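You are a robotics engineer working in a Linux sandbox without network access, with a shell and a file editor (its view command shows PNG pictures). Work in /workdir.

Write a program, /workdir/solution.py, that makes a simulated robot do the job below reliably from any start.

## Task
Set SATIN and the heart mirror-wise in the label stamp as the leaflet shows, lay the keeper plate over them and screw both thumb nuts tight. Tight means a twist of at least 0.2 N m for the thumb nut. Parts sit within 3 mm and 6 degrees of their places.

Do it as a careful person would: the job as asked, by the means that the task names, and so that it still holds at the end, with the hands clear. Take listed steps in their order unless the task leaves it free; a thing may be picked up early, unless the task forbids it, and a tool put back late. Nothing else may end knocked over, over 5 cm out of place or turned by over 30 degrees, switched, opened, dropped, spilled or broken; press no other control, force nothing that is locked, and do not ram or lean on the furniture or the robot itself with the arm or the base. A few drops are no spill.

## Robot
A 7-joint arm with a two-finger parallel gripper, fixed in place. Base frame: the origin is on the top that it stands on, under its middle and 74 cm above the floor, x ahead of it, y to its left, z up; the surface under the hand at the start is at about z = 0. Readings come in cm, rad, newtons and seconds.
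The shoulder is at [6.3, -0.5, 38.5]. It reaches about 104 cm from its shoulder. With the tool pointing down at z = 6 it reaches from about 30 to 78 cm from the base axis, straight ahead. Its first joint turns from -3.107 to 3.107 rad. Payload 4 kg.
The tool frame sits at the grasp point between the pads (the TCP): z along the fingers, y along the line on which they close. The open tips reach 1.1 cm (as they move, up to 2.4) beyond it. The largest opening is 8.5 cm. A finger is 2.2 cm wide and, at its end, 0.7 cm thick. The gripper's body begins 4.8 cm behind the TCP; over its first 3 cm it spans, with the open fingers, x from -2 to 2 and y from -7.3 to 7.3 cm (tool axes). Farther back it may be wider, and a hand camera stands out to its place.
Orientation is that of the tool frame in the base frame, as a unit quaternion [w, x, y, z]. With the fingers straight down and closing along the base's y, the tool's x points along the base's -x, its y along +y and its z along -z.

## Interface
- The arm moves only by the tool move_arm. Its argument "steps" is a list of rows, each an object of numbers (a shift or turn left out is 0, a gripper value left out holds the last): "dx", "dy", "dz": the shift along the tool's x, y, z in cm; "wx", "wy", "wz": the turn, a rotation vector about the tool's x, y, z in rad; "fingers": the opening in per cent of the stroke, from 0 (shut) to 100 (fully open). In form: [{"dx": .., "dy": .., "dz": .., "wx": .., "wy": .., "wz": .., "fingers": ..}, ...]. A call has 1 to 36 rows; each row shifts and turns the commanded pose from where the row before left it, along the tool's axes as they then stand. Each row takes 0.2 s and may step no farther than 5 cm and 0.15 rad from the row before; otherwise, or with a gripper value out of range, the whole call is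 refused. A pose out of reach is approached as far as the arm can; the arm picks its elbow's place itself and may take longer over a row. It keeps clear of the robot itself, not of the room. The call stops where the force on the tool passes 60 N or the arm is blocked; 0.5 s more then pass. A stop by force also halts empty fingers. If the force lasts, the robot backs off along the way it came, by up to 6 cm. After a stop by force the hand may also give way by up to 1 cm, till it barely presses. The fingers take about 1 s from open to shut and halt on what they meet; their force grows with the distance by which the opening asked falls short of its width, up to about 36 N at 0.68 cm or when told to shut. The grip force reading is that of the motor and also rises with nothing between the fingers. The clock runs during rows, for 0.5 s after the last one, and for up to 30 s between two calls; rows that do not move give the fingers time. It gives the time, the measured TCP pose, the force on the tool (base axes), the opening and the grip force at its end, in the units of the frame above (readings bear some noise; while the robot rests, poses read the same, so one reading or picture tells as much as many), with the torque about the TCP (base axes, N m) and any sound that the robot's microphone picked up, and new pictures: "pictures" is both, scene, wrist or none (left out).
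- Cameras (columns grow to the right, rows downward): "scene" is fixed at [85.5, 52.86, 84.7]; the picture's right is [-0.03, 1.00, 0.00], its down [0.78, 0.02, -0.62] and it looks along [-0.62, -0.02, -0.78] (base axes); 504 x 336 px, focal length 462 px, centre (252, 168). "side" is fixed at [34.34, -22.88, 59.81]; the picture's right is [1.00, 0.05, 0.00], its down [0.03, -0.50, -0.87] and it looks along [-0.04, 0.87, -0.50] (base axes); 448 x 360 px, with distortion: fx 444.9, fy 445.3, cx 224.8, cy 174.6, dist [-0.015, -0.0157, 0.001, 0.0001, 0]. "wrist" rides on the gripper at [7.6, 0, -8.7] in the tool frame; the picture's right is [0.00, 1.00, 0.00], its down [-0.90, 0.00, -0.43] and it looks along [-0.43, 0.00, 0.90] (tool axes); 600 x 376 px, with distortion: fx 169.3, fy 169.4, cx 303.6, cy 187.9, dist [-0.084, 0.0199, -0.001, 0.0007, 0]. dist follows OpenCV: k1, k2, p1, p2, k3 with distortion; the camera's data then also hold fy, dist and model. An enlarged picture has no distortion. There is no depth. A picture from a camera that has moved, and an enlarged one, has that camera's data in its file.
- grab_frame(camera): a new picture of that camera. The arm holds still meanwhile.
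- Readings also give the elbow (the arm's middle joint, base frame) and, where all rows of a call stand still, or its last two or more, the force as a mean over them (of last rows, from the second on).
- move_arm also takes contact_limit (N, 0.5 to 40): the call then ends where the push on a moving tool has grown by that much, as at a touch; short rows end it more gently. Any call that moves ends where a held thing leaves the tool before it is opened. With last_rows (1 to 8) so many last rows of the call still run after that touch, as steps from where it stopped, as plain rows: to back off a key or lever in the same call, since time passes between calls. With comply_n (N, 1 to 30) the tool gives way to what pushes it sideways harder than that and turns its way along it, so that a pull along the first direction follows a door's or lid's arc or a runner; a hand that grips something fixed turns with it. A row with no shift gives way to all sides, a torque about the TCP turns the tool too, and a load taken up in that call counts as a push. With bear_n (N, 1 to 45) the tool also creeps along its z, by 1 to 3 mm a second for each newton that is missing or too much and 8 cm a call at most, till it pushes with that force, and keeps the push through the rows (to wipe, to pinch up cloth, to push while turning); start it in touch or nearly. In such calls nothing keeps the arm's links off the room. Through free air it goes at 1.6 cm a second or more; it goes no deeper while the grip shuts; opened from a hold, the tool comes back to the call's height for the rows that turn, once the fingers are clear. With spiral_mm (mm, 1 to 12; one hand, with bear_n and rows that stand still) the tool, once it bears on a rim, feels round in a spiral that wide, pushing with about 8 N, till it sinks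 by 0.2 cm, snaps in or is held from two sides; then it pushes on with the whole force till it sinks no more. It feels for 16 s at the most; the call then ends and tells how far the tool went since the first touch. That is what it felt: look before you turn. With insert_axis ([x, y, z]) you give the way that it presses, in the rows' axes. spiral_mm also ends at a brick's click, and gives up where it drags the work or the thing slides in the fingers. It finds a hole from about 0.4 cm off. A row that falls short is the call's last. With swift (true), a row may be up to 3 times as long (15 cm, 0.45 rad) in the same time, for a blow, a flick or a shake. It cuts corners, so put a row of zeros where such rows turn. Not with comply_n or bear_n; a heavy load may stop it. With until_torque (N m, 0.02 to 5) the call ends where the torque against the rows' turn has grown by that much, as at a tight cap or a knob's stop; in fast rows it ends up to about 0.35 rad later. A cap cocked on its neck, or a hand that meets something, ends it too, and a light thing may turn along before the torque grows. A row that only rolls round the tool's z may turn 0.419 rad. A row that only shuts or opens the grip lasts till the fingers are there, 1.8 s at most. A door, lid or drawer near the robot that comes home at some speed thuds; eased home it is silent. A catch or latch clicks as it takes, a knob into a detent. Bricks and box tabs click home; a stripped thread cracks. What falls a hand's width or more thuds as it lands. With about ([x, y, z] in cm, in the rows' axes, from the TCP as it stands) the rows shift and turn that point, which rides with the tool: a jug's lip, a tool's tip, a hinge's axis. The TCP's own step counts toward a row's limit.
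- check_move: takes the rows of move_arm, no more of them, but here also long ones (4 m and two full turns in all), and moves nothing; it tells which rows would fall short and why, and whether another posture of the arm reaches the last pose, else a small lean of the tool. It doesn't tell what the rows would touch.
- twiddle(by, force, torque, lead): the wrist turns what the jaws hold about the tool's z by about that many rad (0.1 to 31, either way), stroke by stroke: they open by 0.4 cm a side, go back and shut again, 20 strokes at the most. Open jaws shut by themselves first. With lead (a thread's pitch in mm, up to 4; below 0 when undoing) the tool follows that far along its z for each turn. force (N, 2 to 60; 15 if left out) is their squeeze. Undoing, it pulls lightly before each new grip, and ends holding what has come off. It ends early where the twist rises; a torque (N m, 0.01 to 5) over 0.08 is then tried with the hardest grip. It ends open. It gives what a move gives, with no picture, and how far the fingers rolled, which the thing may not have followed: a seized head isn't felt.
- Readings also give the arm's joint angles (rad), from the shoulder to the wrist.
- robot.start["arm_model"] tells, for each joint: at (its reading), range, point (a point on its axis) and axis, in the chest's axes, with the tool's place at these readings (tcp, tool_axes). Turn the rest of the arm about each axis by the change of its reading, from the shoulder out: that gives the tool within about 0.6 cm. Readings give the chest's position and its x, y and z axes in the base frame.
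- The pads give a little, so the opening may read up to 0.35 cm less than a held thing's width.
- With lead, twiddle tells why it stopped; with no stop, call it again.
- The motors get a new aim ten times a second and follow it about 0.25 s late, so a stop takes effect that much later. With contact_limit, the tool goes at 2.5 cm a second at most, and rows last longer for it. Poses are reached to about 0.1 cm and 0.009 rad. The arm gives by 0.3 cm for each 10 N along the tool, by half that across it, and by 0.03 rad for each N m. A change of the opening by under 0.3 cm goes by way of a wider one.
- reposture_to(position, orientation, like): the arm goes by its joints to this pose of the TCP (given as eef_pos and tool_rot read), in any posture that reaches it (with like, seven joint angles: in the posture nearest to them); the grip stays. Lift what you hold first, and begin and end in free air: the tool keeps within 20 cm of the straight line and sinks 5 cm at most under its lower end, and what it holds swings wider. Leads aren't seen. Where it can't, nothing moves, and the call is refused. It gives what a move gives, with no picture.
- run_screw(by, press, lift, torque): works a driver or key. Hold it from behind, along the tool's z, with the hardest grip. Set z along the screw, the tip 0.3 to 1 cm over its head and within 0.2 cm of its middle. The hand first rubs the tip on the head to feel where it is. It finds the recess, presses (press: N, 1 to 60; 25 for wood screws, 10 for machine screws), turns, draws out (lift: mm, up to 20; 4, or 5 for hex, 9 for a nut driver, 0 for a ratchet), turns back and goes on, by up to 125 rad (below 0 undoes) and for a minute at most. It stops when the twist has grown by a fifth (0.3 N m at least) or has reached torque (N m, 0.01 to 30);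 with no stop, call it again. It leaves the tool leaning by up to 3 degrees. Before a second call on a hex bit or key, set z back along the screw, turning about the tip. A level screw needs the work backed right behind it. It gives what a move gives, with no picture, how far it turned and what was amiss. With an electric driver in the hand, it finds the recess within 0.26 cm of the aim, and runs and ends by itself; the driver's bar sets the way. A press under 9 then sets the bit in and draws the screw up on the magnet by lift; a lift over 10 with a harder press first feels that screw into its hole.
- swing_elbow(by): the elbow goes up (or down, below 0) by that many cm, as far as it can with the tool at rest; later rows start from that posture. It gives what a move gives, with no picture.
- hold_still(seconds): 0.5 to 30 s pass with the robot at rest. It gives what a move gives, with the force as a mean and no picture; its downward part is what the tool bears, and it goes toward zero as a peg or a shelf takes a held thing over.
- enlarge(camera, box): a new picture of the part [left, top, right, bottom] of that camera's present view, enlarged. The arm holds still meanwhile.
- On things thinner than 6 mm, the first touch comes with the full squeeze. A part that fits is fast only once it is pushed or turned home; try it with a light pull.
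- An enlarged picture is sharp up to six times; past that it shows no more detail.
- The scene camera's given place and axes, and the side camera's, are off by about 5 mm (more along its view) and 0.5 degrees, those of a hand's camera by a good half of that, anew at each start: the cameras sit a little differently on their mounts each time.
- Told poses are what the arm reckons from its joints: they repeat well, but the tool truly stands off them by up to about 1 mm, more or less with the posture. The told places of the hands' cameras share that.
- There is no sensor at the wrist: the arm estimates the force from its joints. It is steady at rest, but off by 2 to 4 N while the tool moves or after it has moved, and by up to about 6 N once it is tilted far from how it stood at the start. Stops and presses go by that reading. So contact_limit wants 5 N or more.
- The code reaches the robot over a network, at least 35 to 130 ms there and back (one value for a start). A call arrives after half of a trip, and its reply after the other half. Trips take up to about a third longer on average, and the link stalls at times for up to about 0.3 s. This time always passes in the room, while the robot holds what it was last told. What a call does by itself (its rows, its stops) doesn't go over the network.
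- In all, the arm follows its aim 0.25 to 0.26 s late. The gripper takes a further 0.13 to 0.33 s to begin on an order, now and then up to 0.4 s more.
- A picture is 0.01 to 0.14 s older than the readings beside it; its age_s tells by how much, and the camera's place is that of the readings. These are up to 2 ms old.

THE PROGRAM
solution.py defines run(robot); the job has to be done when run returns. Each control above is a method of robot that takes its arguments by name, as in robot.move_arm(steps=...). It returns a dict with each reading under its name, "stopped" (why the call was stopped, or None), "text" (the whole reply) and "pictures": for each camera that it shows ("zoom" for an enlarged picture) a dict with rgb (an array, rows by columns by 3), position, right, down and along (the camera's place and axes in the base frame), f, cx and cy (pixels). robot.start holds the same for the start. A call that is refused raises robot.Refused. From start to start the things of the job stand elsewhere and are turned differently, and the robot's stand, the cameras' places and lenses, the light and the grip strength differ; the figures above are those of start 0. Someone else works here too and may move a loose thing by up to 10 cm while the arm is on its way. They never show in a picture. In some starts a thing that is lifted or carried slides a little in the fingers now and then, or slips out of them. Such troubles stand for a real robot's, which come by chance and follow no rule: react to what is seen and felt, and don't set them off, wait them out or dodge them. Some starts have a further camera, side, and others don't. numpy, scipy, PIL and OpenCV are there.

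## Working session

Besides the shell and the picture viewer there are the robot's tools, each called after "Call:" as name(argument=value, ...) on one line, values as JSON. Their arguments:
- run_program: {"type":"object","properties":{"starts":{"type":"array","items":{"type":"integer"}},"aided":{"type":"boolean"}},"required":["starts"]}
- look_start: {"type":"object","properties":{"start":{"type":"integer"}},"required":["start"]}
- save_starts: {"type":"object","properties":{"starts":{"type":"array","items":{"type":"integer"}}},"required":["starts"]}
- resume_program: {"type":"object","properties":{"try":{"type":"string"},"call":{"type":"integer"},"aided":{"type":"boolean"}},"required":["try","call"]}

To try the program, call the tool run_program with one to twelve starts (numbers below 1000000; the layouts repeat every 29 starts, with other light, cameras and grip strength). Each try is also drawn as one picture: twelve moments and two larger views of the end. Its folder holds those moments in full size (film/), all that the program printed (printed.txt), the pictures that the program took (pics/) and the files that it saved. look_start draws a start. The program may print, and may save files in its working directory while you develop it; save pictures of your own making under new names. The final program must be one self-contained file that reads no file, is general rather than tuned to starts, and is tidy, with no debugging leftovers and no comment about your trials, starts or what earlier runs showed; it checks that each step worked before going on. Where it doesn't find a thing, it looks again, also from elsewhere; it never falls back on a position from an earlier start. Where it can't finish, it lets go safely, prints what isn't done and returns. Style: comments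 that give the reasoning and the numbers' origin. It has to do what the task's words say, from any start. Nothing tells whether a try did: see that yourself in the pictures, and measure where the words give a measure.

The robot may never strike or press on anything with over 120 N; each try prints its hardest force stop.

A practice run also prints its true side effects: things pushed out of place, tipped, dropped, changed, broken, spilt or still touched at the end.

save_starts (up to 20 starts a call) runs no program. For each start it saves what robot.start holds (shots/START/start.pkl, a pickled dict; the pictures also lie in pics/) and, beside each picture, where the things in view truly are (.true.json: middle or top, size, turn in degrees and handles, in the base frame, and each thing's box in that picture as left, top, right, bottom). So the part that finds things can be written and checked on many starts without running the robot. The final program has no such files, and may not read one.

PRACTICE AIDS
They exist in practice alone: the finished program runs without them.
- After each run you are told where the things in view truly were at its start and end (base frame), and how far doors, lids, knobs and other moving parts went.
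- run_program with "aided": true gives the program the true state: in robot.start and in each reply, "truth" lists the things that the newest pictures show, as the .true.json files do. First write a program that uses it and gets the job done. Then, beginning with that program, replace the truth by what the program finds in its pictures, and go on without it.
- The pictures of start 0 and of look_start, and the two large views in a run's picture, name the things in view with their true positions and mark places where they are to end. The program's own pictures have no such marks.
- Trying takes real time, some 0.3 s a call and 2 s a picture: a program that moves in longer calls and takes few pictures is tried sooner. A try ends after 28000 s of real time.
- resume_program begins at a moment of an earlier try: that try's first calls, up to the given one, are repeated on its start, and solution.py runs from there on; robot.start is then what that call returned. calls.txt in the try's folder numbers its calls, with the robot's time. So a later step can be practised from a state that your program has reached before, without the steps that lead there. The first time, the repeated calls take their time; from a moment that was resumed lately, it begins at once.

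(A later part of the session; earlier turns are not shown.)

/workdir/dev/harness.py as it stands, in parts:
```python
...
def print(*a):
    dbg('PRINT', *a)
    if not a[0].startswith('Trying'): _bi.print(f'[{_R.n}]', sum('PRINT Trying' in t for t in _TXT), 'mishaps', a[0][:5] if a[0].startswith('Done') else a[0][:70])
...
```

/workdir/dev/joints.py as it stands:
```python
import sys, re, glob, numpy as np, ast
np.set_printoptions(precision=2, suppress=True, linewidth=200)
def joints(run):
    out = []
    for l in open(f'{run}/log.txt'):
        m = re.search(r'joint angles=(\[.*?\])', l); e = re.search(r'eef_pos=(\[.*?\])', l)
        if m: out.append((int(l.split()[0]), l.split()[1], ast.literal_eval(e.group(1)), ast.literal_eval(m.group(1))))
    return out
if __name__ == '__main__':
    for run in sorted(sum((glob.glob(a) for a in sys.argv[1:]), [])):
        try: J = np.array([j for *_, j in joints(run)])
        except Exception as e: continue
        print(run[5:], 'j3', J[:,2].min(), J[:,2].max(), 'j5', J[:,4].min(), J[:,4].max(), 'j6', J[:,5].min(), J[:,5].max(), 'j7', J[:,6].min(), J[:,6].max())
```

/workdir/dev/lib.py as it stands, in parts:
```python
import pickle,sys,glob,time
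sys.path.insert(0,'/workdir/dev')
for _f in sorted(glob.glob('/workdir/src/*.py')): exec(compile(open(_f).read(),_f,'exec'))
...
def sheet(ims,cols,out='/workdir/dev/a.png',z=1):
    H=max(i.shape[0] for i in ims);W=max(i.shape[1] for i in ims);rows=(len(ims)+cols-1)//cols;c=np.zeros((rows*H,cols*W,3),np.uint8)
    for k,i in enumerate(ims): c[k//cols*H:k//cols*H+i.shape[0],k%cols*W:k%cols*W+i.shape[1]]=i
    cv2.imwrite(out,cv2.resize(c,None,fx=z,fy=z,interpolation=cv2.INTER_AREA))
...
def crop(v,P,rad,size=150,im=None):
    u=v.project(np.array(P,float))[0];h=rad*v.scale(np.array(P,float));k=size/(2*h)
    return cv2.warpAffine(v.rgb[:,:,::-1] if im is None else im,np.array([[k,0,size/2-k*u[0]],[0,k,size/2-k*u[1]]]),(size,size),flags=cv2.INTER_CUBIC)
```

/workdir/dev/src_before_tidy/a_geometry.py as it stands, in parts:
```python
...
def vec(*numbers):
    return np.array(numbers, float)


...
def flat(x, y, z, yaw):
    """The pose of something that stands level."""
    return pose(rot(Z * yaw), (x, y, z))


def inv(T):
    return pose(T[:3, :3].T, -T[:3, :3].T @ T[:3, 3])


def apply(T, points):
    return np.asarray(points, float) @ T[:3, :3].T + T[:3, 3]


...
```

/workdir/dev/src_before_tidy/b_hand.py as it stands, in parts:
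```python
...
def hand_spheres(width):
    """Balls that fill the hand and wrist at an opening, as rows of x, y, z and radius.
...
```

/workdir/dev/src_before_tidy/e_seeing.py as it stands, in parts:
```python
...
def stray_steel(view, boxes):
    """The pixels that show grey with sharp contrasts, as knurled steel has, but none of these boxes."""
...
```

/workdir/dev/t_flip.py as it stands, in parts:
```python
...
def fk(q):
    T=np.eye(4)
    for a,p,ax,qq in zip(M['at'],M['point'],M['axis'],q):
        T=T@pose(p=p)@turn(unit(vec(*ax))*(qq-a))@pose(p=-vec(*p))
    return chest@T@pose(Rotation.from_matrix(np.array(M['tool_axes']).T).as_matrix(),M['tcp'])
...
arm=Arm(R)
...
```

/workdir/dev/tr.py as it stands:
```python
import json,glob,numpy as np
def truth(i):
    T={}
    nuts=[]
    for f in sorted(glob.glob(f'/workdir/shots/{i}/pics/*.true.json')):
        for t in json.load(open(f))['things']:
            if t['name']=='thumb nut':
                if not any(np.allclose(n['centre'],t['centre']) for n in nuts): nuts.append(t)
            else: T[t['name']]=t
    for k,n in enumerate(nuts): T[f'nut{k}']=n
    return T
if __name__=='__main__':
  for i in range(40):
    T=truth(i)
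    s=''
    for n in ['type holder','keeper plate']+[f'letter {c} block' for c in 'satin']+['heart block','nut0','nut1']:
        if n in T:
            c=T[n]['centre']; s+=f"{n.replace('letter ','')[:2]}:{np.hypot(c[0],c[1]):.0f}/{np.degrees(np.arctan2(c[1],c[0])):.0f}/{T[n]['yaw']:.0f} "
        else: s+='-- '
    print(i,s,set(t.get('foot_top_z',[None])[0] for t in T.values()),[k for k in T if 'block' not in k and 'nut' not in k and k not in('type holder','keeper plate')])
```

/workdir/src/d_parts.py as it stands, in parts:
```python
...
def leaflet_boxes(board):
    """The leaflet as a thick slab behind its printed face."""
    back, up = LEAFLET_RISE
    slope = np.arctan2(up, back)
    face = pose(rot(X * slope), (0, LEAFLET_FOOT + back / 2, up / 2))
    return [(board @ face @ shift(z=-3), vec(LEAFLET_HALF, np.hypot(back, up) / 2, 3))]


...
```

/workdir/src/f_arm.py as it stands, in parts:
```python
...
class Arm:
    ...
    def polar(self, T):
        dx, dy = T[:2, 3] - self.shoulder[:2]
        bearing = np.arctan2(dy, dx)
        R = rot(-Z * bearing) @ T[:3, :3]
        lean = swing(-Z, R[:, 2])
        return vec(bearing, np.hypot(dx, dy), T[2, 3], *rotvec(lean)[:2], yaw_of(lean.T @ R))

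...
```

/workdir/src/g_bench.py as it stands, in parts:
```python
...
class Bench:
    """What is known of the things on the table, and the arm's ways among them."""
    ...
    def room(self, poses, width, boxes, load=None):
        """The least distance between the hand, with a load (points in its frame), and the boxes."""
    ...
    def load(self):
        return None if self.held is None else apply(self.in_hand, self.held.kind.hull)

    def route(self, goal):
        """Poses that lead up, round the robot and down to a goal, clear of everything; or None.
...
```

Call:
run_program(starts=[2000,2001,2003,2005,2008], aided=true)

```text
start 2000: the program ran to its end; ended at 1048 s after 395 calls; force stops 0; side effects: none; picture: runs/024_start2000/film.png
truly, at the start (base frame, cm): type holder middle [60.0, 13.8, 3.9], turned 58.0 degrees; letter s block middle [60.2, 32.5, 2.7], turned 125.0 degrees; letter a block middle [34.9, 6.4, 2.7], turned 128.0 degrees; letter t block middle [79.0, 38.9, 2.7], turned 89.0 degrees; letter i block middle [79.2, 31.4, 2.7], turned 110.0 degrees; letter n block middle [44.2, 20.9, 2.7], turned 152.0 degrees; heart block middle [63.4, 4.8, 2.7], turned -160.0 degrees; keeper plate middle [45.6, -6.0, 2.7], turned -135.0 degrees; thumb nut middle [39.5, 13.4, 2.0], turned 107.0 degrees; thumb nut middle [47.3, 16.9, 2.0], turned -43.0 degrees; stamp leaflet middle [77.7, -9.8, 14.5], turned -135.0 degrees; stamp kit board middle [64.7, 3.2, 1.2], turned -135.0 degrees
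truly, at the end (base frame, cm): type holder middle [60.0, 13.8, 3.9], turned 58.0 degrees; letter s block middle [60.2, 32.5, 2.7], turned 125.0 degrees; letter a block middle [34.9, 6.4, 2.7], turned 128.0 degrees; letter t block middle [79.0, 38.9, 2.7], turned 89.0 degrees; letter i block middle [79.2, 31.4, 2.7], turned 110.0 degrees; letter n block middle [49.5, 21.5, 2.7], turned 146.0 degrees; heart block middle [63.4, 4.8, 2.7], turned -160.0 degrees; keeper plate middle [45.6, -6.0, 2.7], turned -135.0 degrees; thumb nut middle [45.2, 9.9, 2.0], turned 68.0 degrees; thumb nut middle [52.6, 23.7, 2.0], turned 22.0 degrees; stamp kit board middle [64.7, 3.2, 1.2], turned -135.0 degrees; teal scrunchie middle [16.1, -10.1, 1.4], its own corners [[17.0, -7.4, 1.5], [13.2, -9.6, 1.3], [16.1, -12.9, 1.3], [18.8, -9.2, 1.4]], 71% lying open; stamp leaflet middle [78.2, -11.1, 14.5], turned -136.0 degrees; small dish middle [13.1, -13.1, 0.5], turned -135.0 degrees; brown hair claw middle [10.1, -16.0, 1.9], turned -127.0 degrees
[395] 1 mishaps [(0.0, 1, True), (-0.0, 1, True)]

start 2001: the program ran to its end; ended at 219 s after 108 calls; force stops 0; side effects: none; picture: runs/024_start2001/film.png
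truly, at the start (base frame, cm): type holder middle [29.6, 44.1, 3.9], turned -132.0 degrees; letter s block middle [14.9, 54.4, 2.7], turned 123.0 degrees; letter a block middle [42.7, 61.3, 2.7], turned -1.0 degrees; letter t block middle [29.9, 59.0, 2.7], turned 96.0 degrees; letter i block middle [14.3, 68.4, 2.7], turned 89.0 degrees; letter n block middle [-3.2, 43.0, 2.7], turned -155.0 degrees; heart block middle [25.2, 69.3, 2.7], turned 41.0 degrees; keeper plate middle [39.3, 76.7, 2.7], turned 45.0 degrees; thumb nut middle [36.8, 63.6, 2.0], turned 99.0 degrees; thumb nut middle [47.2, 55.4, 2.0], turned 60.0 degrees
truly, at the end (base frame, cm): type holder middle [29.6, 44.1, 3.9], turned -132.0 degrees; letter s block middle [14.9, 54.4, 2.7], turned 123.0 degrees; letter a block middle [42.7, 61.3, 2.7], turned -1.0 degrees; letter t block middle [29.9, 59.0, 2.7], turned 96.0 degrees; letter i block middle [14.3, 68.4, 2.7], turned 89.0 degrees; letter n block middle [-3.2, 43.0, 2.7], turned -155.0 degrees; heart block middle [25.2, 69.3, 2.7], turned 41.0 degrees; keeper plate middle [39.3, 76.7, 2.7], turned 45.0 degrees; thumb nut middle [6.7, 45.3, 2.0], turned 83.0 degrees; thumb nut middle [13.0, 39.0, 2.0], turned 143.0 degrees; red scrunchie middle [-1.7, 28.0, 1.4], its own corners [[-1.3, 25.2, 1.4], [1.1, 28.0, 1.3], [-2.2, 30.9, 1.3], [-4.5, 28.5, 1.4]], 71% lying open; ribbon reel middle [-8.1, 34.4, 1.5], turned 45.0 degrees; order tray middle [-7.8, 28.3, 0.6], turned 45.0 degrees; pink hair claw middle [-7.5, 22.2, 1.9], turned 45.0 degrees; hair pin tin middle [-13.9, 28.6, 1.4], turned 45.0 degrees; stamp kit board middle [20.2, 67.5, 1.2], turned 45.0 degrees
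[108] 0 mishaps [(-0.0, 1, True), (0.0, 1, True)]

start 2003: the program ran to its end; ended at 235 s after 112 calls; force stops 0; side effects: none; picture: runs/024_start2003/film.png
truly, at the start (base frame, cm): type holder middle [53.6, 20.1, 3.9], turned 160.0 degrees; letter s block middle [65.9, 10.6, 2.7], turned 87.0 degrees; letter a block middle [74.5, 20.4, 2.7], turned 154.0 degrees; letter t block middle [57.3, -0.1, 2.7], turned 100.0 degrees; letter i block middle [70.0, 29.0, 2.7], turned -164.0 degrees; letter n block middle [43.3, 0.4, 2.7], turned 27.0 degrees; heart block middle [73.9, 39.1, 2.7], turned -67.0 degrees; keeper plate middle [45.6, -6.0, 2.7], turned -135.0 degrees; thumb nut middle [32.5, -6.6, 2.0], turned 23.0 degrees; thumb nut middle [40.8, 9.8, 2.0], turned 167.0 degrees; stamp kit board middle [64.7, 3.2, 1.2], turned -135.0 degrees
truly, at the end (base frame, cm): type holder middle [53.6, 20.1, 3.9], turned 160.0 degrees; letter s block middle [65.9, 10.6, 2.7], turned 87.0 degrees; letter a block middle [74.5, 20.4, 2.7], turned 154.0 degrees; letter t block middle [57.3, -0.1, 2.7], turned 100.0 degrees; letter i block middle [70.0, 29.0, 2.7], turned -164.0 degrees; letter n block middle [43.3, 0.4, 2.7], turned 27.0 degrees; heart block middle [73.9, 39.1, 2.7], turned -67.0 degrees; keeper plate middle [45.6, -6.0, 2.7], turned -135.0 degrees; thumb nut middle [65.3, 2.4, 2.0], turned 142.0 degrees; thumb nut middle [58.0, 31.1, 2.0], turned -52.0 degrees; stamp kit board middle [64.7, 3.2, 1.2], turned -135.0 degrees; red scrunchie middle [86.5, 42.7, 1.4], its own corners [[86.1, 45.5, 1.4], [83.7, 42.7, 1.3], [87.0, 39.8, 1.3], [89.3, 42.2, 1.4]], 71% lying open; ribbon reel middle [92.9, 36.3, 1.5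], turned -135.0 degrees; order tray middle [92.6, 42.4, 0.6], turned -135.0 degrees; pink hair claw middle [92.3, 48.5, 1.9], turned -135.0 degrees; stamp leaflet middle [77.7, -9.8, 14.5], turned -135.0 degrees
[112] 0 mishaps [(0.0, 1, True), (0.0, 1, True)]

start 2005: the program ran to its end; ended at 237 s after 110 calls; force stops 0; side effects: none; picture: runs/024_start2005/film.png
truly, at the start (base frame, cm): type holder middle [35.9, 15.9, 3.9], turned -162.0 degrees; letter s block middle [22.4, 17.7, 2.7], turned -116.0 degrees; letter a block middle [39.1, 52.6, 2.7], turned -132.0 degrees; letter t block middle [32.4, 48.1, 2.7], turned 84.0 degrees; letter i block middle [47.8, 48.4, 2.7], turned -35.0 degrees; letter n block middle [43.5, 37.1, 2.7], turned 119.0 degrees; heart block middle [48.2, 42.8, 2.7], turned 77.0 degrees; keeper plate middle [36.5, -2.0, 2.7], turned -90.0 degrees; thumb nut middle [42.8, -8.2, 2.0], turned -173.0 degrees; thumb nut middle [17.0, -6.6, 2.0], turned 82.0 degrees; red scrunchie middle [31.0, 61.4, 1.4], its own corners [[28.7, 63.0, 1.4], [29.0, 59.4, 1.3], [33.4, 59.6, 1.3], [33.3, 63.0, 1.4]], 71% lying open; pink hair claw middle [31.0, 69.6, 1.9], turned -90.0 degrees; order tray middle [35.5, 65.5, 0.6], turned -90.0 degrees; ribbon reel middle [40.0, 61.4, 1.5], turned -90.0 degrees; hair pin tin middle [40.0, 69.6, 1.4], turned -90.0 degrees
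truly, at the end (base frame, cm): type holder middle [35.9, 15.9, 3.9], turned -162.0 degrees; letter s block middle [22.4, 17.7, 2.7], turned -116.0 degrees; letter a block middle [39.1, 52.6, 2.7], turned -132.0 degrees; letter t block middle [32.4, 48.1, 2.7], turned 84.0 degrees; letter i block middle [47.8, 48.4, 2.7], turned -35.0 degrees; letter n block middle [43.5, 37.1, 2.7], turned 119.0 degrees; heart block middle [48.2, 42.8, 2.7], turned 77.0 degrees; keeper plate middle [36.5, -2.0, 2.7], turned -90.0 degrees; thumb nut middle [27.0, 40.3, 2.0], turned -67.0 degrees; thumb nut middle [34.5, 33.8, 2.0], turned 172.0 degrees; stamp kit board middle [43.5, 18.0, 1.2], turned -90.0 degrees; red scrunchie middle [31.0, 61.4, 1.4], its own corners [[28.7, 63.0, 1.4], [29.0, 59.4, 1.3], [33.4, 59.6, 1.3], [33.3, 63.0, 1.4]], 71% lying open; ribbon reel middle [40.0, 61.4, 1.5], turned -90.0 degrees; order tray middle [35.5, 65.5, 0.6], turned -90.0 degrees; pink hair claw middle [31.0, 69.6, 1.9], turned -90.0 degrees; hair pin tin middle [40.0, 69.6, 1.4], turned -90.0 degrees
[110] 0 mishaps [(-0.0, 1, True), (-0.0, 1, True)]

start 2008: the program ran to its end; ended at 272 s after 127 calls; force stops 0; side effects: none; picture: runs/024_start2008/film.png
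truly, at the start (base frame, cm): type holder middle [45.3, 38.0, 3.9], turned 79.0 degrees; letter s block middle [24.8, 19.7, 2.7], turned 69.0 degrees; letter a block middle [46.7, 18.0, 2.7], turned 9.0 degrees; letter t block middle [35.9, 42.9, 2.7], turned -124.0 degrees; letter i block middle [56.7, 29.0, 2.7], turned 178.0 degrees; letter n block middle [19.2, 39.4, 2.7], turned 146.0 degrees; heart block middle [33.9, 33.1, 2.7], turned 32.0 degrees; keeper plate middle [72.1, 36.4, 2.7], turned 0.0 degrees; thumb nut middle [71.4, 28.3, 2.0], turned 141.0 degrees; thumb nut middle [52.7, 16.1, 2.0], turned -138.0 degrees; stamp kit board middle [52.1, 43.2, 1.2], turned 0.0 degrees; stamp leaflet middle [51.9, 61.6, 14.5], turned 0.0 degrees
truly, at the end (base frame, cm): type holder middle [45.3, 38.0, 3.9], turned 79.0 degrees; letter s block middle [24.8, 19.7, 2.7], turned 69.0 degrees; letter a block middle [46.7, 18.0, 2.7], turned 9.0 degrees; letter t block middle [35.9, 42.9, 2.7], turned -124.0 degrees; letter i block middle [56.7, 29.0, 2.7], turned 178.0 degrees; letter n block middle [19.2, 39.4, 2.7], turned 146.0 degrees; heart block middle [33.9, 33.1, 2.7], turned 32.0 degrees; keeper plate middle [72.1, 36.4, 2.7], turned 0.0 degrees; thumb nut middle [25.4, 30.6, 2.0], turned 113.0 degrees; thumb nut middle [37.4, 18.6, 2.0], turned -68.0 degrees; red scrunchie middle [8.6, 31.0, 1.4], its own corners [[7.0, 28.7, 1.4], [10.6, 29.0, 1.3], [10.3, 33.4, 1.3], [7.0, 33.3, 1.4]], 71% lying open; ribbon reel middle [8.6, 40.0, 1.5], turned 0.0 degrees; order tray middle [4.5, 35.5, 0.6], turned 0.0 degrees; pink hair claw middle [0.4, 31.0, 1.9], turned 0.0 degrees; hair pin tin middle [0.4, 40.0, 1.4], turned 0.0 degrees; stamp kit board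 middle [52.1, 43.2, 1.2], turned 0.0 degrees
[127] 2 mishaps [(0.0, 2, True), (0.0, 2, True)]
```

```bash
cd /workdir && grep -E "PRINT|UNWOUND|SHORT|FLIPPED|KEY|no plan|RECOVER|plan |examine" runs/024_start2000/dbg.txt | cut -c1-200 | sed -n '11,60p'; grep -c . runs/024_start2000/dbg.txt;  grep -E "no plan|RECOVER|plan " runs/024_start2001/dbg.txt | cut -c1-200
```

```text
[41 95s] plan thumb nut (np.float64(0.4), 4.0, 0.0, 'pick', array([ 0.391, 45.814,  4.067, -0.069,  0.521,  0.132]), 'place', array([ 0.47 , 50.246,  3.673,  0.056, -1.044,  0.054]), 'tilt', 1.57)
[59 127s] examine thumb nut [53.3 24.2  2.6] -> thumb nut [53.53 24.23  2.2 ] yaw 29.2 tilt 89.3 | true thumb nut off [ 0.13  0.04 -0.19] yaw -60.0 tilt 90
[59 127s] === RECOVER 0.0
[59 127s] plan thumb nut (np.float64(0.71), 4.0, 0.0, 'pick', array([ 0.47 , 51.   ,  3.877,  0.027, -0.683,  0.04 ]), 'place', array([ 0.494, 52.926,  4.068, -0.612,  0.33 ,  1.076]), 'tilt', 0.18)
[73 157s] examine thumb nut [52.6 23.9  1.4] -> thumb nut [52.7  23.84  1.21] yaw 0.0 tilt 0.0 | true thumb nut off [0.1  0.14 0.01] yaw 22.0 tilt 0
[73 157s] plan thumb nut (np.float64(0.78), 4.0, 0.0, 'pick', array([ 0.384, 37.559,  3.848, -0.097,  0.693,  0.14 ]), 'place', array([-0.053, 52.218,  3.981,  0.046, -0.87 ,  0.053]), 'tilt', 1.57)
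[92 192s] examine thumb nut [60.8 -2.7  2.6] -> None  
[100 212s] examine thumb nut [59.8 -3.2  1.2] -> None  
[102 220s] examine thumb nut [58.5 10.2  1.2] -> None  
[104 222s] examine thumb nut [52.4 -3.2  1.2] -> None  
[106 224s] examine thumb nut [ 45.3 -10.4   1.2] -> None  
[114 237s] examine thumb nut [ 56.7 -19.2   1.2] -> None  
[134 281s] examine thumb nut [49.6 21.6  1.2] -> None  
[136 289s] examine thumb nut [52.9 10.5  1.2] -> None  
[142 301s] examine thumb nut [60.  -3.1  1.2] -> None  
[148 320s] examine thumb nut [ 40.5 -23.    1.2] -> None  
[150 327s] examine thumb nut [52.2  0.6  1.2] -> None  
[158 350s] examine thumb nut [ 31.1 -13.5   1.2] -> None  
[164 366s] examine thumb nut [80.8 42.3  1.2] -> None  
[172 388s] examine thumb nut [ 56.3 -17.6   1.2] -> None  
[198 456s] examine thumb nut [ 17.7 -12.    1.2] -> None  
[208 483s] examine thumb nut [ 50.3 -33.4   1.2] -> None  
[215 505s] examine thumb nut [53.2 32.8  1.2] -> None  
[225 535s] examine thumb nut [32.9 12.6  1.2] -> None  
[235 565s] examine thumb nut [ 32.3 -15.5   1.2] -> None  
[245 589s] examine thumb nut [ 52.9 -36.    1.2] -> None  
[253 612s] examine thumb nut [30.5 10.2  1.2] -> None  
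[262 637s] examine thumb nut [ 44.5 -27.4   1.2] -> None  
[288 719s] examine thumb nut [ 17.5 -11.9   1.2] -> None  
[298 757s] examine thumb nut [ 14.9 -11.7   1.2] -> None  
[304 782s] examine thumb nut [98.4 41.3  1.2] -> None  
[315 822s] examine thumb nut [ 16.9 -14.    1.2] -> None  
[321 847s] examine thumb nut [69.6 48.6  1.2] -> None  
[327 864s] examine thumb nut [93.8 31.   1.2] -> None  
[337 906s] examine thumb nut [ 20.4 -10.    1.2] -> None  
[344 933s] examine thumb nut [73.  46.   1.2] -> None  
[344 933s] PRINT Trying again could not find 1 thumb nut
[348 948s] examine type holder [60.1 13.8  2.8] -> type holder [60.06 13.82  2.8 ] yaw 58.0 tilt 0.0 | true type holder off [ 0.06  0.02 -0.  ] yaw 58.0 tilt 0
[355 967s] examine keeper plate [45.6 -6.   2.9] -> keeper plate [45.66 -5.94  2.94] yaw -135.1 tilt 0.0 | true keeper plate off [ 0.06  0.06 -0.01] yaw -135.0 tilt 0
[359 975s] examine block [44.2 21.   1.2] -> N block [49.5  21.52  1.19] yaw -34.6 tilt 0.0 | true letter n block off [-0.01  0.02  0.01] yaw 146.0 tilt 0
[361 977s] examine block [63.4  4.9  1.2] -> heart block [63.39  4.88  1.19] yaw -159.8 tilt 0.1 | true heart block off [-0.01  0.07  0.01] yaw -160.0 tilt 0
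[363 981s] examine block [79.2 31.5  1.2] -> I block [79.16 31.43  1.19] yaw 109.9 tilt 0.0 | true letter i block off [-0.04  0.03  0.01] yaw 110.0 tilt 0
[365 986s] examine block [35.   6.5  1.2] -> A block [34.94  6.4   1.19] yaw 127.7 tilt 0.0 | true letter a block off [0.04 0.   0.01] yaw 128.0 tilt 0
[367 989s] examine block [60.3 32.6  1.2] -> S block [60.24 32.58  1.19] yaw -55.2 tilt 0.0 | true letter s block off [0.04 0.08 0.01] yaw 125.0 tilt 0
[369 992s] examine block [79.1 38.9  1.2] -> T block [78.98 38.93  1.18] yaw 88.7 tilt 0.1 | true letter t block off [-0.02  0.03  0.  ] yaw 89.0 tilt 0
[371 995s] examine thumb nut [52.7 23.8  1.2] -> thumb nut [52.66 23.75  1.21] yaw 0.0 tilt 0.0 | true thumb nut off [0.06 0.05 0.01] yaw 22.0 tilt 0
[377 1010s] examine thumb nut [60.8 -2.7  2.6] -> thumb nut [60.86 -2.73  2.34] yaw -178.1 tilt 91.2 | true thumb nut off [ 0.06  0.15 -0.08] yaw 90.0 tilt 90
[377 1010s] plan thumb nut None
[377 1010s] no plan to lay
[377 1010s] plan thumb nut None
207
[40 83s] plan thumb nut (np.float64(0.78), 4.0, 0.0, 'pick', array([ 1.122, 69.458,  3.846, -0.052, -0.698, -0.075]), 'place', array([ 1.534, 47.061,  3.981,  0.408,  0.769, -0.487]), 'tilt', 1.57)
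[58 116s] === RECOVER -0.0
[58 116s] plan thumb nut (np.float64(0.71), 4.0, 0.0, 'pick', array([ 1.548, 46.573,  4.004,  0.379,  0.608, -0.558]), 'place', array([ 1.568, 44.271,  4.068, -0.346, -0.603, -0.521]), 'tilt', 0.18)
[74 148s] plan thumb nut (np.float64(0.78), 4.0, 0.0, 'pick', array([ 0.93 , 67.759,  3.847,  0.082, -0.695,  0.117]), 'place', array([ 1.375, 41.433,  3.981,  0.281,  0.824, -0.328]), 'tilt', 1.57)
[92 182s] plan thumb nut None
[92 182s] no plan to lay
[92 182s] plan thumb nut None
[92 182s] no plan to lay
[92 182s] plan thumb nut None
[92 182s] no plan to lay
[92 182s] === RECOVER 0.0
[92 182s] plan thumb nut (np.float64(1.02), 4.0, 0.0, 'pick', array([ 1.362, 41.175,  3.737,  0.268,  0.808, -0.32 ]), 'place', array([ 1.367, 38.646,  3.844,  0.465, -0.523,  0.727]), 'tilt', 0.0)
```

```bash
cd /workdir && python3 - <<'EOF'
import json
L=json.load(open('runs/024_start2000/pics.txt'))
last=None
for p in L:
    for t in p['truth'] or []:
        if 'leaflet' in t['name']:
            c=[round(v,1) for v in t['centre']]
            if c!=last: print(p['n'],c,'(prev seen at',lastn if last else None,')'); last=c
            lastn=p['n']
EOF
sed -n '/^\[7[4-9] /,/^\[100 /p' runs/024_start2000/dbg.txt | grep -v STOP | cut -c1-200 | head -20; python3 - <<'EOF'
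import re,ast,numpy as np
for l in open('/workdir/runs/024_start2000/log.txt'):
    m=re.search(r'force=(\[.*?\])',l)
    if m and int(l.split()[0])>92 and np.linalg.norm(ast.literal_eval(m.group(1)))>5.5: print(re.sub(r'torque.*stopped','',l).strip()[:220])
EOF
```

```text
8 [77.7, -9.8, 14.5] (prev seen at None )
189 [78.2, -11.1, 14.5] (prev seen at 187 )
[75 161s]    confirm thumb nut 0.73 | true thumb nut off [0.04 0.02 0.02] yaw 107.0 tilt 0
[79 168s]    picked thumb nut 2.4 36.2
[81 171s]    in hand thumb nut [0.71, 0.7] [-0.049 -0.    -0.016 -0.004  0.008  0.   ]
[87 181s]    flat nut [59.75 -3.21  1.2 ] yaw 0.0 tilt 0.0 0.29 [0.29, 0.23]
[89 186s]    WAIT [52.56, -5.12, 10.77] [52.58, -5.1, 10.81] [0.222, 0.925, 0.586, 1.625, -0.593, 0.942, -0.855] [0.222, 0.923, 0.585, 1.627, -0.593, 0.941, -0.853]  []
[92 192s]    any [59.91 -3.26  4.41] yaw -162.1 tilt 144.0 0.25
[92 192s] examine thumb nut [60.8 -2.7  2.6] -> None  
[94 199s]    spot_nuts [(0.44, 64.0, 5.0, 1.0), (0.4, 60.0, -3.0, 1.0), (0.28, 58.0, 10.0, 1.0)]
[94 199s]    spot_patches [(0.09, 60.0, -3.0, 1.0), (0.04, 52.0, -3.0, 1.0), (0.03, 45.0, -10.0, 1.0), (0.03, 57.0, -19.0, 1.0)]
[96 202s]    flat nut [59.68 -3.14  1.2 ] yaw 0.0 tilt 0.0 0.28 [0.28, 0.18]
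[100 212s]    any [60.05 -4.21  2.96] yaw 23.1 tilt 37.0 0.26
199 move_arm {'steps': 15} clock=465.3 eef_pos=[48.58, -40.34, 11.99] force=[-3.9, 10.5, 1.2] =None joint angles=[-0.955, 0.99, -0.382, 1.306, 0.408, 0.911, 1.85]
200 hold_still {'seconds': 2} clock=467.9 eef_pos=[48.55, -40.36, 12.0] force=[-2.6, 10.2, 0.3] =None joint angles=[-0.951, 0.99, -0.38, 1.304, 0.41, 0.915, 1.85]
236 move_arm {'steps': 14} clock=573.5 eef_pos=[47.19, -40.99, 12.13] force=[-1.6, 7.8, 1.2] =None joint angles=[-0.935, 0.963, -0.288, 1.326, 0.307, 0.888, 1.323]
237 hold_still {'seconds': 2} clock=576.0 eef_pos=[47.17, -41.0, 12.13] force=[-1.6, 7.3, 0.7] =None joint angles=[-0.934, 0.963, -0.288, 1.326, 0.307, 0.888, 1.323]
239 move_arm {'steps': 5} clock=577.8 eef_pos=[48.04, -40.43, 12.19] force=[-3.8, 9.9, 1.6] =None joint angles=[-0.864, 0.951, -0.185, 1.326, 0.199, 0.871, 0.969]
```

```bash
cd /workdir && sed -n '186,191p' runs/024_start2000/log.txt | sed -E 's/torque.*stopped=None//' | cut -c1-200; cat > dev/t_a.py <<'EOF'
import sys; sys.path.insert(0,'/workdir/dev')
from lib import *
vs=load('024_start2000',only=[87,90,92,96,98,100,187,189,201,238])
ims=[]
for v in vs:
    im=cv2.resize(v.rgb[:,:,::-1],(320,200),interpolation=cv2.INTER_AREA)
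    if v.i<150:
        im=cv2.resize(crop(v,(60.8,-2.9,2.4),4,200),(200,200)); m=stray_steel(v,[]).astype(np.uint8)*255
        im=np.hstack([im,cv2.resize(crop(v,(60.8,-2.9,2.4),4,200,np.dstack([m]*3)),(120,200))])
    cv2.putText(im,str(v.i),(4,16),0,0.55,(0,0,255),2); ims.append(im)
sheet(ims,5)
EOF
python3 dev/t_a.py
```

```text
185 enlarge {'camera': 'wrist', 'box': [147, 21, 443, 207]} clock=None eef_pos=None force=None  joint angles=None
186 move_arm {'steps': 9} clock=415.0 eef_pos=[91.71, 14.05, 22.83] force=[2.5, 0.8, 1.1]  joint angles=[0.099, 1.18, -0.206, 0.604, 0.208, 0.773, 0.372]
187 enlarge {'camera': 'wrist', 'box': [142, 82, 417, 255]} clock=None eef_pos=None force=None  joint angles=None
188 move_arm {'steps': 27} clock=421.1 eef_pos=[41.6, -30.29, 26.52] force=[1.8, 1.1, 0.6]  joint angles=[-0.731, 0.518, -0.042, 1.646, 0.031, 0.983, 0.433]
189 enlarge {'camera': 'wrist', 'box': [153, 14, 451, 201]} clock=None eef_pos=None force=None  joint angles=None
190 move_arm {'steps': 14} clock=430.2 eef_pos=[11.65, -16.48, 12.3] force=[2.1, -0.4, 0.2]  joint angles=[-1.246, 0.616, -0.208, 2.463, 0.508, 0.417, 1.559]
```

View /workdir/dev/a.png

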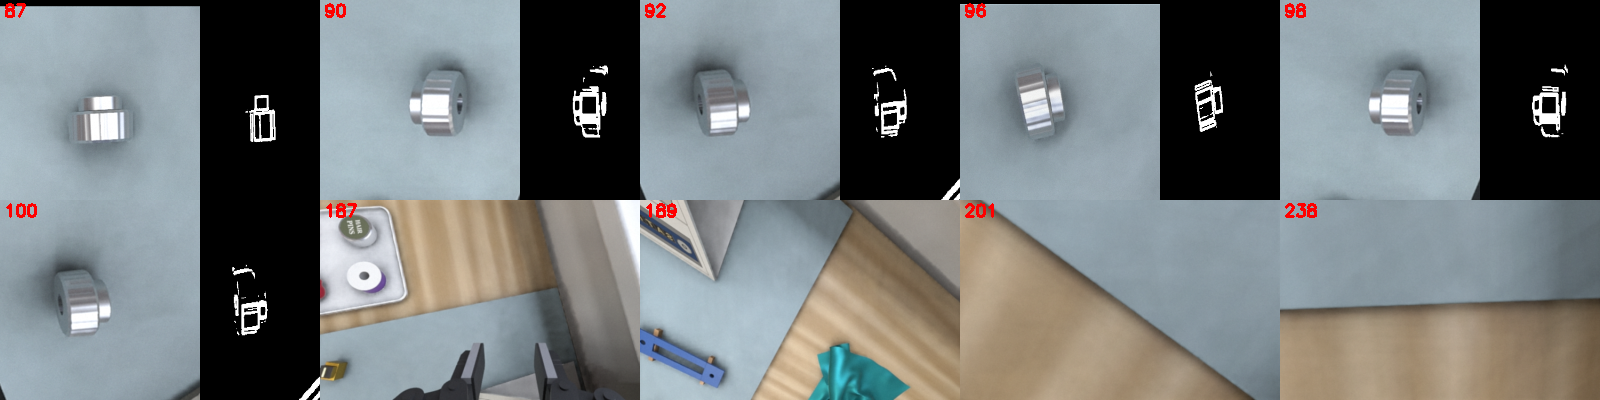

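```bash
cd /workdir && cat > dev/t_b.py <<'EOF'
import sys; sys.path.insert(0,'/workdir/dev')
from t_flip import *
from joints import joints
J={n:(e,j) for n,_,e,j in joints('/workdir/runs/024_start2000')}
def at(n):
    T=fk(vec(*J[n][1])); T[:3,3]=J[n][0]; return T
b=Bench(arm); b.board=flat(64.7,3.2,1.2,np.radians(-135))
arm.aim=arm.tool=at(186); arm.roll=arm.polar(arm.tool)[5]
path=b.route(at(188)); print(len(path))
for T in [arm.aim]+path: print(arm.polar(T), apply(inv(b.board),T[:3,3]).round(1), round(b.room([T],8.5,leaflet_boxes(b.board)),1))
for n in (199,236,239):
    B=hand_spheres(8.5); P=apply(inv(b.board)@at(n),B[:,:3]); k=np.argsort(-(P[:,1]+B[:,3]))[:4]
    print(n,[(np.round(P[i]+(0,B[i,3],1.2),1).tolist(),B[i].tolist()) for i in k])
EOF
python3 dev/t_b.py; grep -n "board" runs/024_start2000/dbg.txt | head -2 | cut -c1-200
```

```text
27
[ 0.16 86.87 22.83  0.02 -0.6   0.43] [-26.8  11.4  21.6] 7.6
[ 0.16 86.87 22.83  0.02 -0.6   0.43] [-26.8  11.4  21.6] 7.6
[ 0.13 85.32 22.97  0.02 -0.57  0.44] [-23.8  12.8  21.8] 5.5
[ 0.1  83.78 23.11  0.02 -0.55  0.44] [-20.9  14.1  21.9] 4.5
[ 0.06 82.24 23.26  0.02 -0.53  0.44] [-17.9  15.2  22.1] 3.7
[ 0.03 80.69 23.4   0.02 -0.5   0.44] [-14.9  16.1  22.2] 3.1
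[-0.   79.15 23.54  0.02 -0.48  0.44] [-11.9  17.   22.3] 2.5
[-0.04 77.61 23.68  0.02 -0.46  0.44] [-9.  17.7 22.5] 2.1
[-0.07 76.06 23.82  0.02 -0.43  0.44] [-6.1 18.2 22.6] 1.7
[-0.1  74.52 23.97  0.01 -0.41  0.44] [-3.1 18.6 22.8] 1.4
[-0.14 72.98 24.11  0.01 -0.39  0.44] [-0.3 18.9 22.9] 1.2
[-0.17 71.43 24.25  0.01 -0.36  0.44] [ 2.6 19.1 23. ] 1.2
[-0.2  69.89 24.39  0.01 -0.34  0.45] [ 5.4 19.2 23.2] 1.2
[-0.24 68.35 24.53  0.01 -0.32  0.45] [ 8.2 19.1 23.3] 1.4
[-0.27 66.8  24.67  0.01 -0.3   0.45] [10.9 18.9 23.5] 1.6
[-0.3  65.26 24.82  0.01 -0.27  0.45] [13.6 18.6 23.6] 1.9
[-0.34 63.72 24.96  0.01 -0.25  0.45] [16.2 18.2 23.8] 2.4
[-0.37 62.17 25.1   0.01 -0.23  0.45] [18.8 17.7 23.9] 2.9
[-0.4  60.63 25.24  0.   -0.2   0.45] [21.2 17.  24. ] 4.4
[-0.44 59.09 25.38  0.   -0.18  0.45] [23.7 16.3 24.2] 6.6
[-0.47 57.55 25.53  0.   -0.16  0.45] [26.  15.5 24.3] 9.1
[-0.5  56.   25.67  0.   -0.13  0.45] [28.3 14.6 24.5] 10.3
[-0.54 54.46 25.81  0.   -0.11  0.46] [30.4 13.6 24.6] 11.3
[-0.57 52.92 25.95 -0.   -0.09  0.46] [32.5 12.5 24.8] 12.6
[-0.6  51.37 26.09 -0.   -0.06  0.46] [34.5 11.3 24.9] 14.2
[-0.64 49.83 26.24 -0.   -0.04  0.46] [36.5 10.  25. ] 15.9
[-0.67 48.29 26.38 -0.   -0.02  0.46] [38.3  8.7 25.2] 17.7
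[-0.7  46.74 26.52 -0.    0.    0.46] [40.   7.3 25.3] 19.6
199 [([39.0, 26.3, 16.1], [-0.45, 6.45, -4.0985583811935795, 1.3]), ([39.3, 26.2, 18.5], [-0.45, 5.9125, -6.498558381193579, 1.7]), ([38.3, 25.8, 16.1], [0.45, 6.45, -4.0985583811935795, 1.3]), ([38.6, 25.7, 18.5], [0.45, 5.9125, -6.498558381193579, 1.7])]
236 [([43.4, 26.6, 16.3], [0.45, 6.45, -4.0985583811935795, 1.3]), ([44.3, 26.6, 16.3], [-0.45, 6.45, -4.0985583811935795, 1.3]), ([43.4, 26.4, 18.7], [0.45, 5.9125, -6.498558381193579, 1.7]), ([44.3, 26.4, 18.7], [-0.45, 5.9125, -6.498558381193579, 1.7])]
239 [([38.4, 26.7, 27.2], [6.0, 2.7, -15.0, 2.8]), ([45.0, 26.3, 16.4], [0.45, 6.45, -4.0985583811935795, 1.3]), ([44.8, 26.2, 18.8], [0.45, 5.9125, -6.498558381193579, 1.7]), ([45.8, 26.0, 16.4], [-0.45, 6.45, -4.0985583811935795, 1.3])]
1:[12 18s]    board [64.   3.   1.2] yaw -136.0 tilt 0.0 -> [64.58  3.26  1.2 ] yaw -135.0 tilt 0.0
```

View /workdir/runs/024_start2000/film.png

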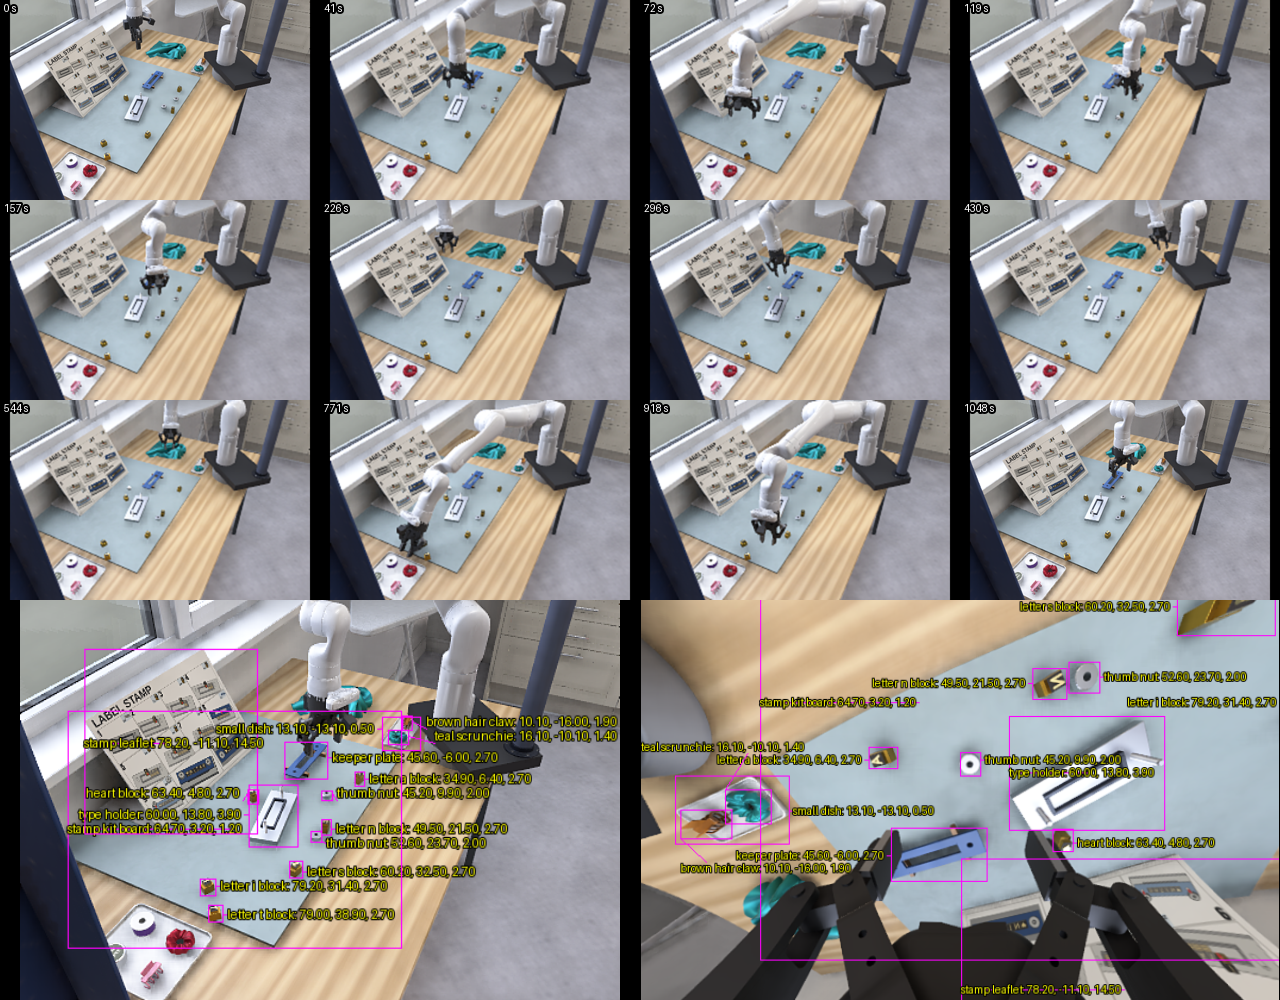

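```bash
cd /workdir; ls; wc -l src/*.py; cat dev/build.sh; ls tries 2>/dev/null | tail -20
```

```text
__pycache__
dev
pics
runs
shots
solution.py
src
start0
    15 src/0_head.py
   134 src/a_geometry.py
    42 src/b_hand.py
   259 src/c_fit.py
   201 src/d_parts.py
   415 src/e_seeing.py
   200 src/f_arm.py
   229 src/g_bench.py
   255 src/h_search.py
   203 src/i_grips.py
   107 src/j_handling.py
   367 src/k_job.py
  2427 total
#!/bin/bash
# build.sh [extra files]: dev build with the harness; "final" builds the clean program
cd /workdir
if [ "$1" = final ]; then cat src/*.py > solution.py; else cat src/*.py "$@" dev/harness.py > solution.py; fi
python3 -m py_compile solution.py && wc -l solution.py
```

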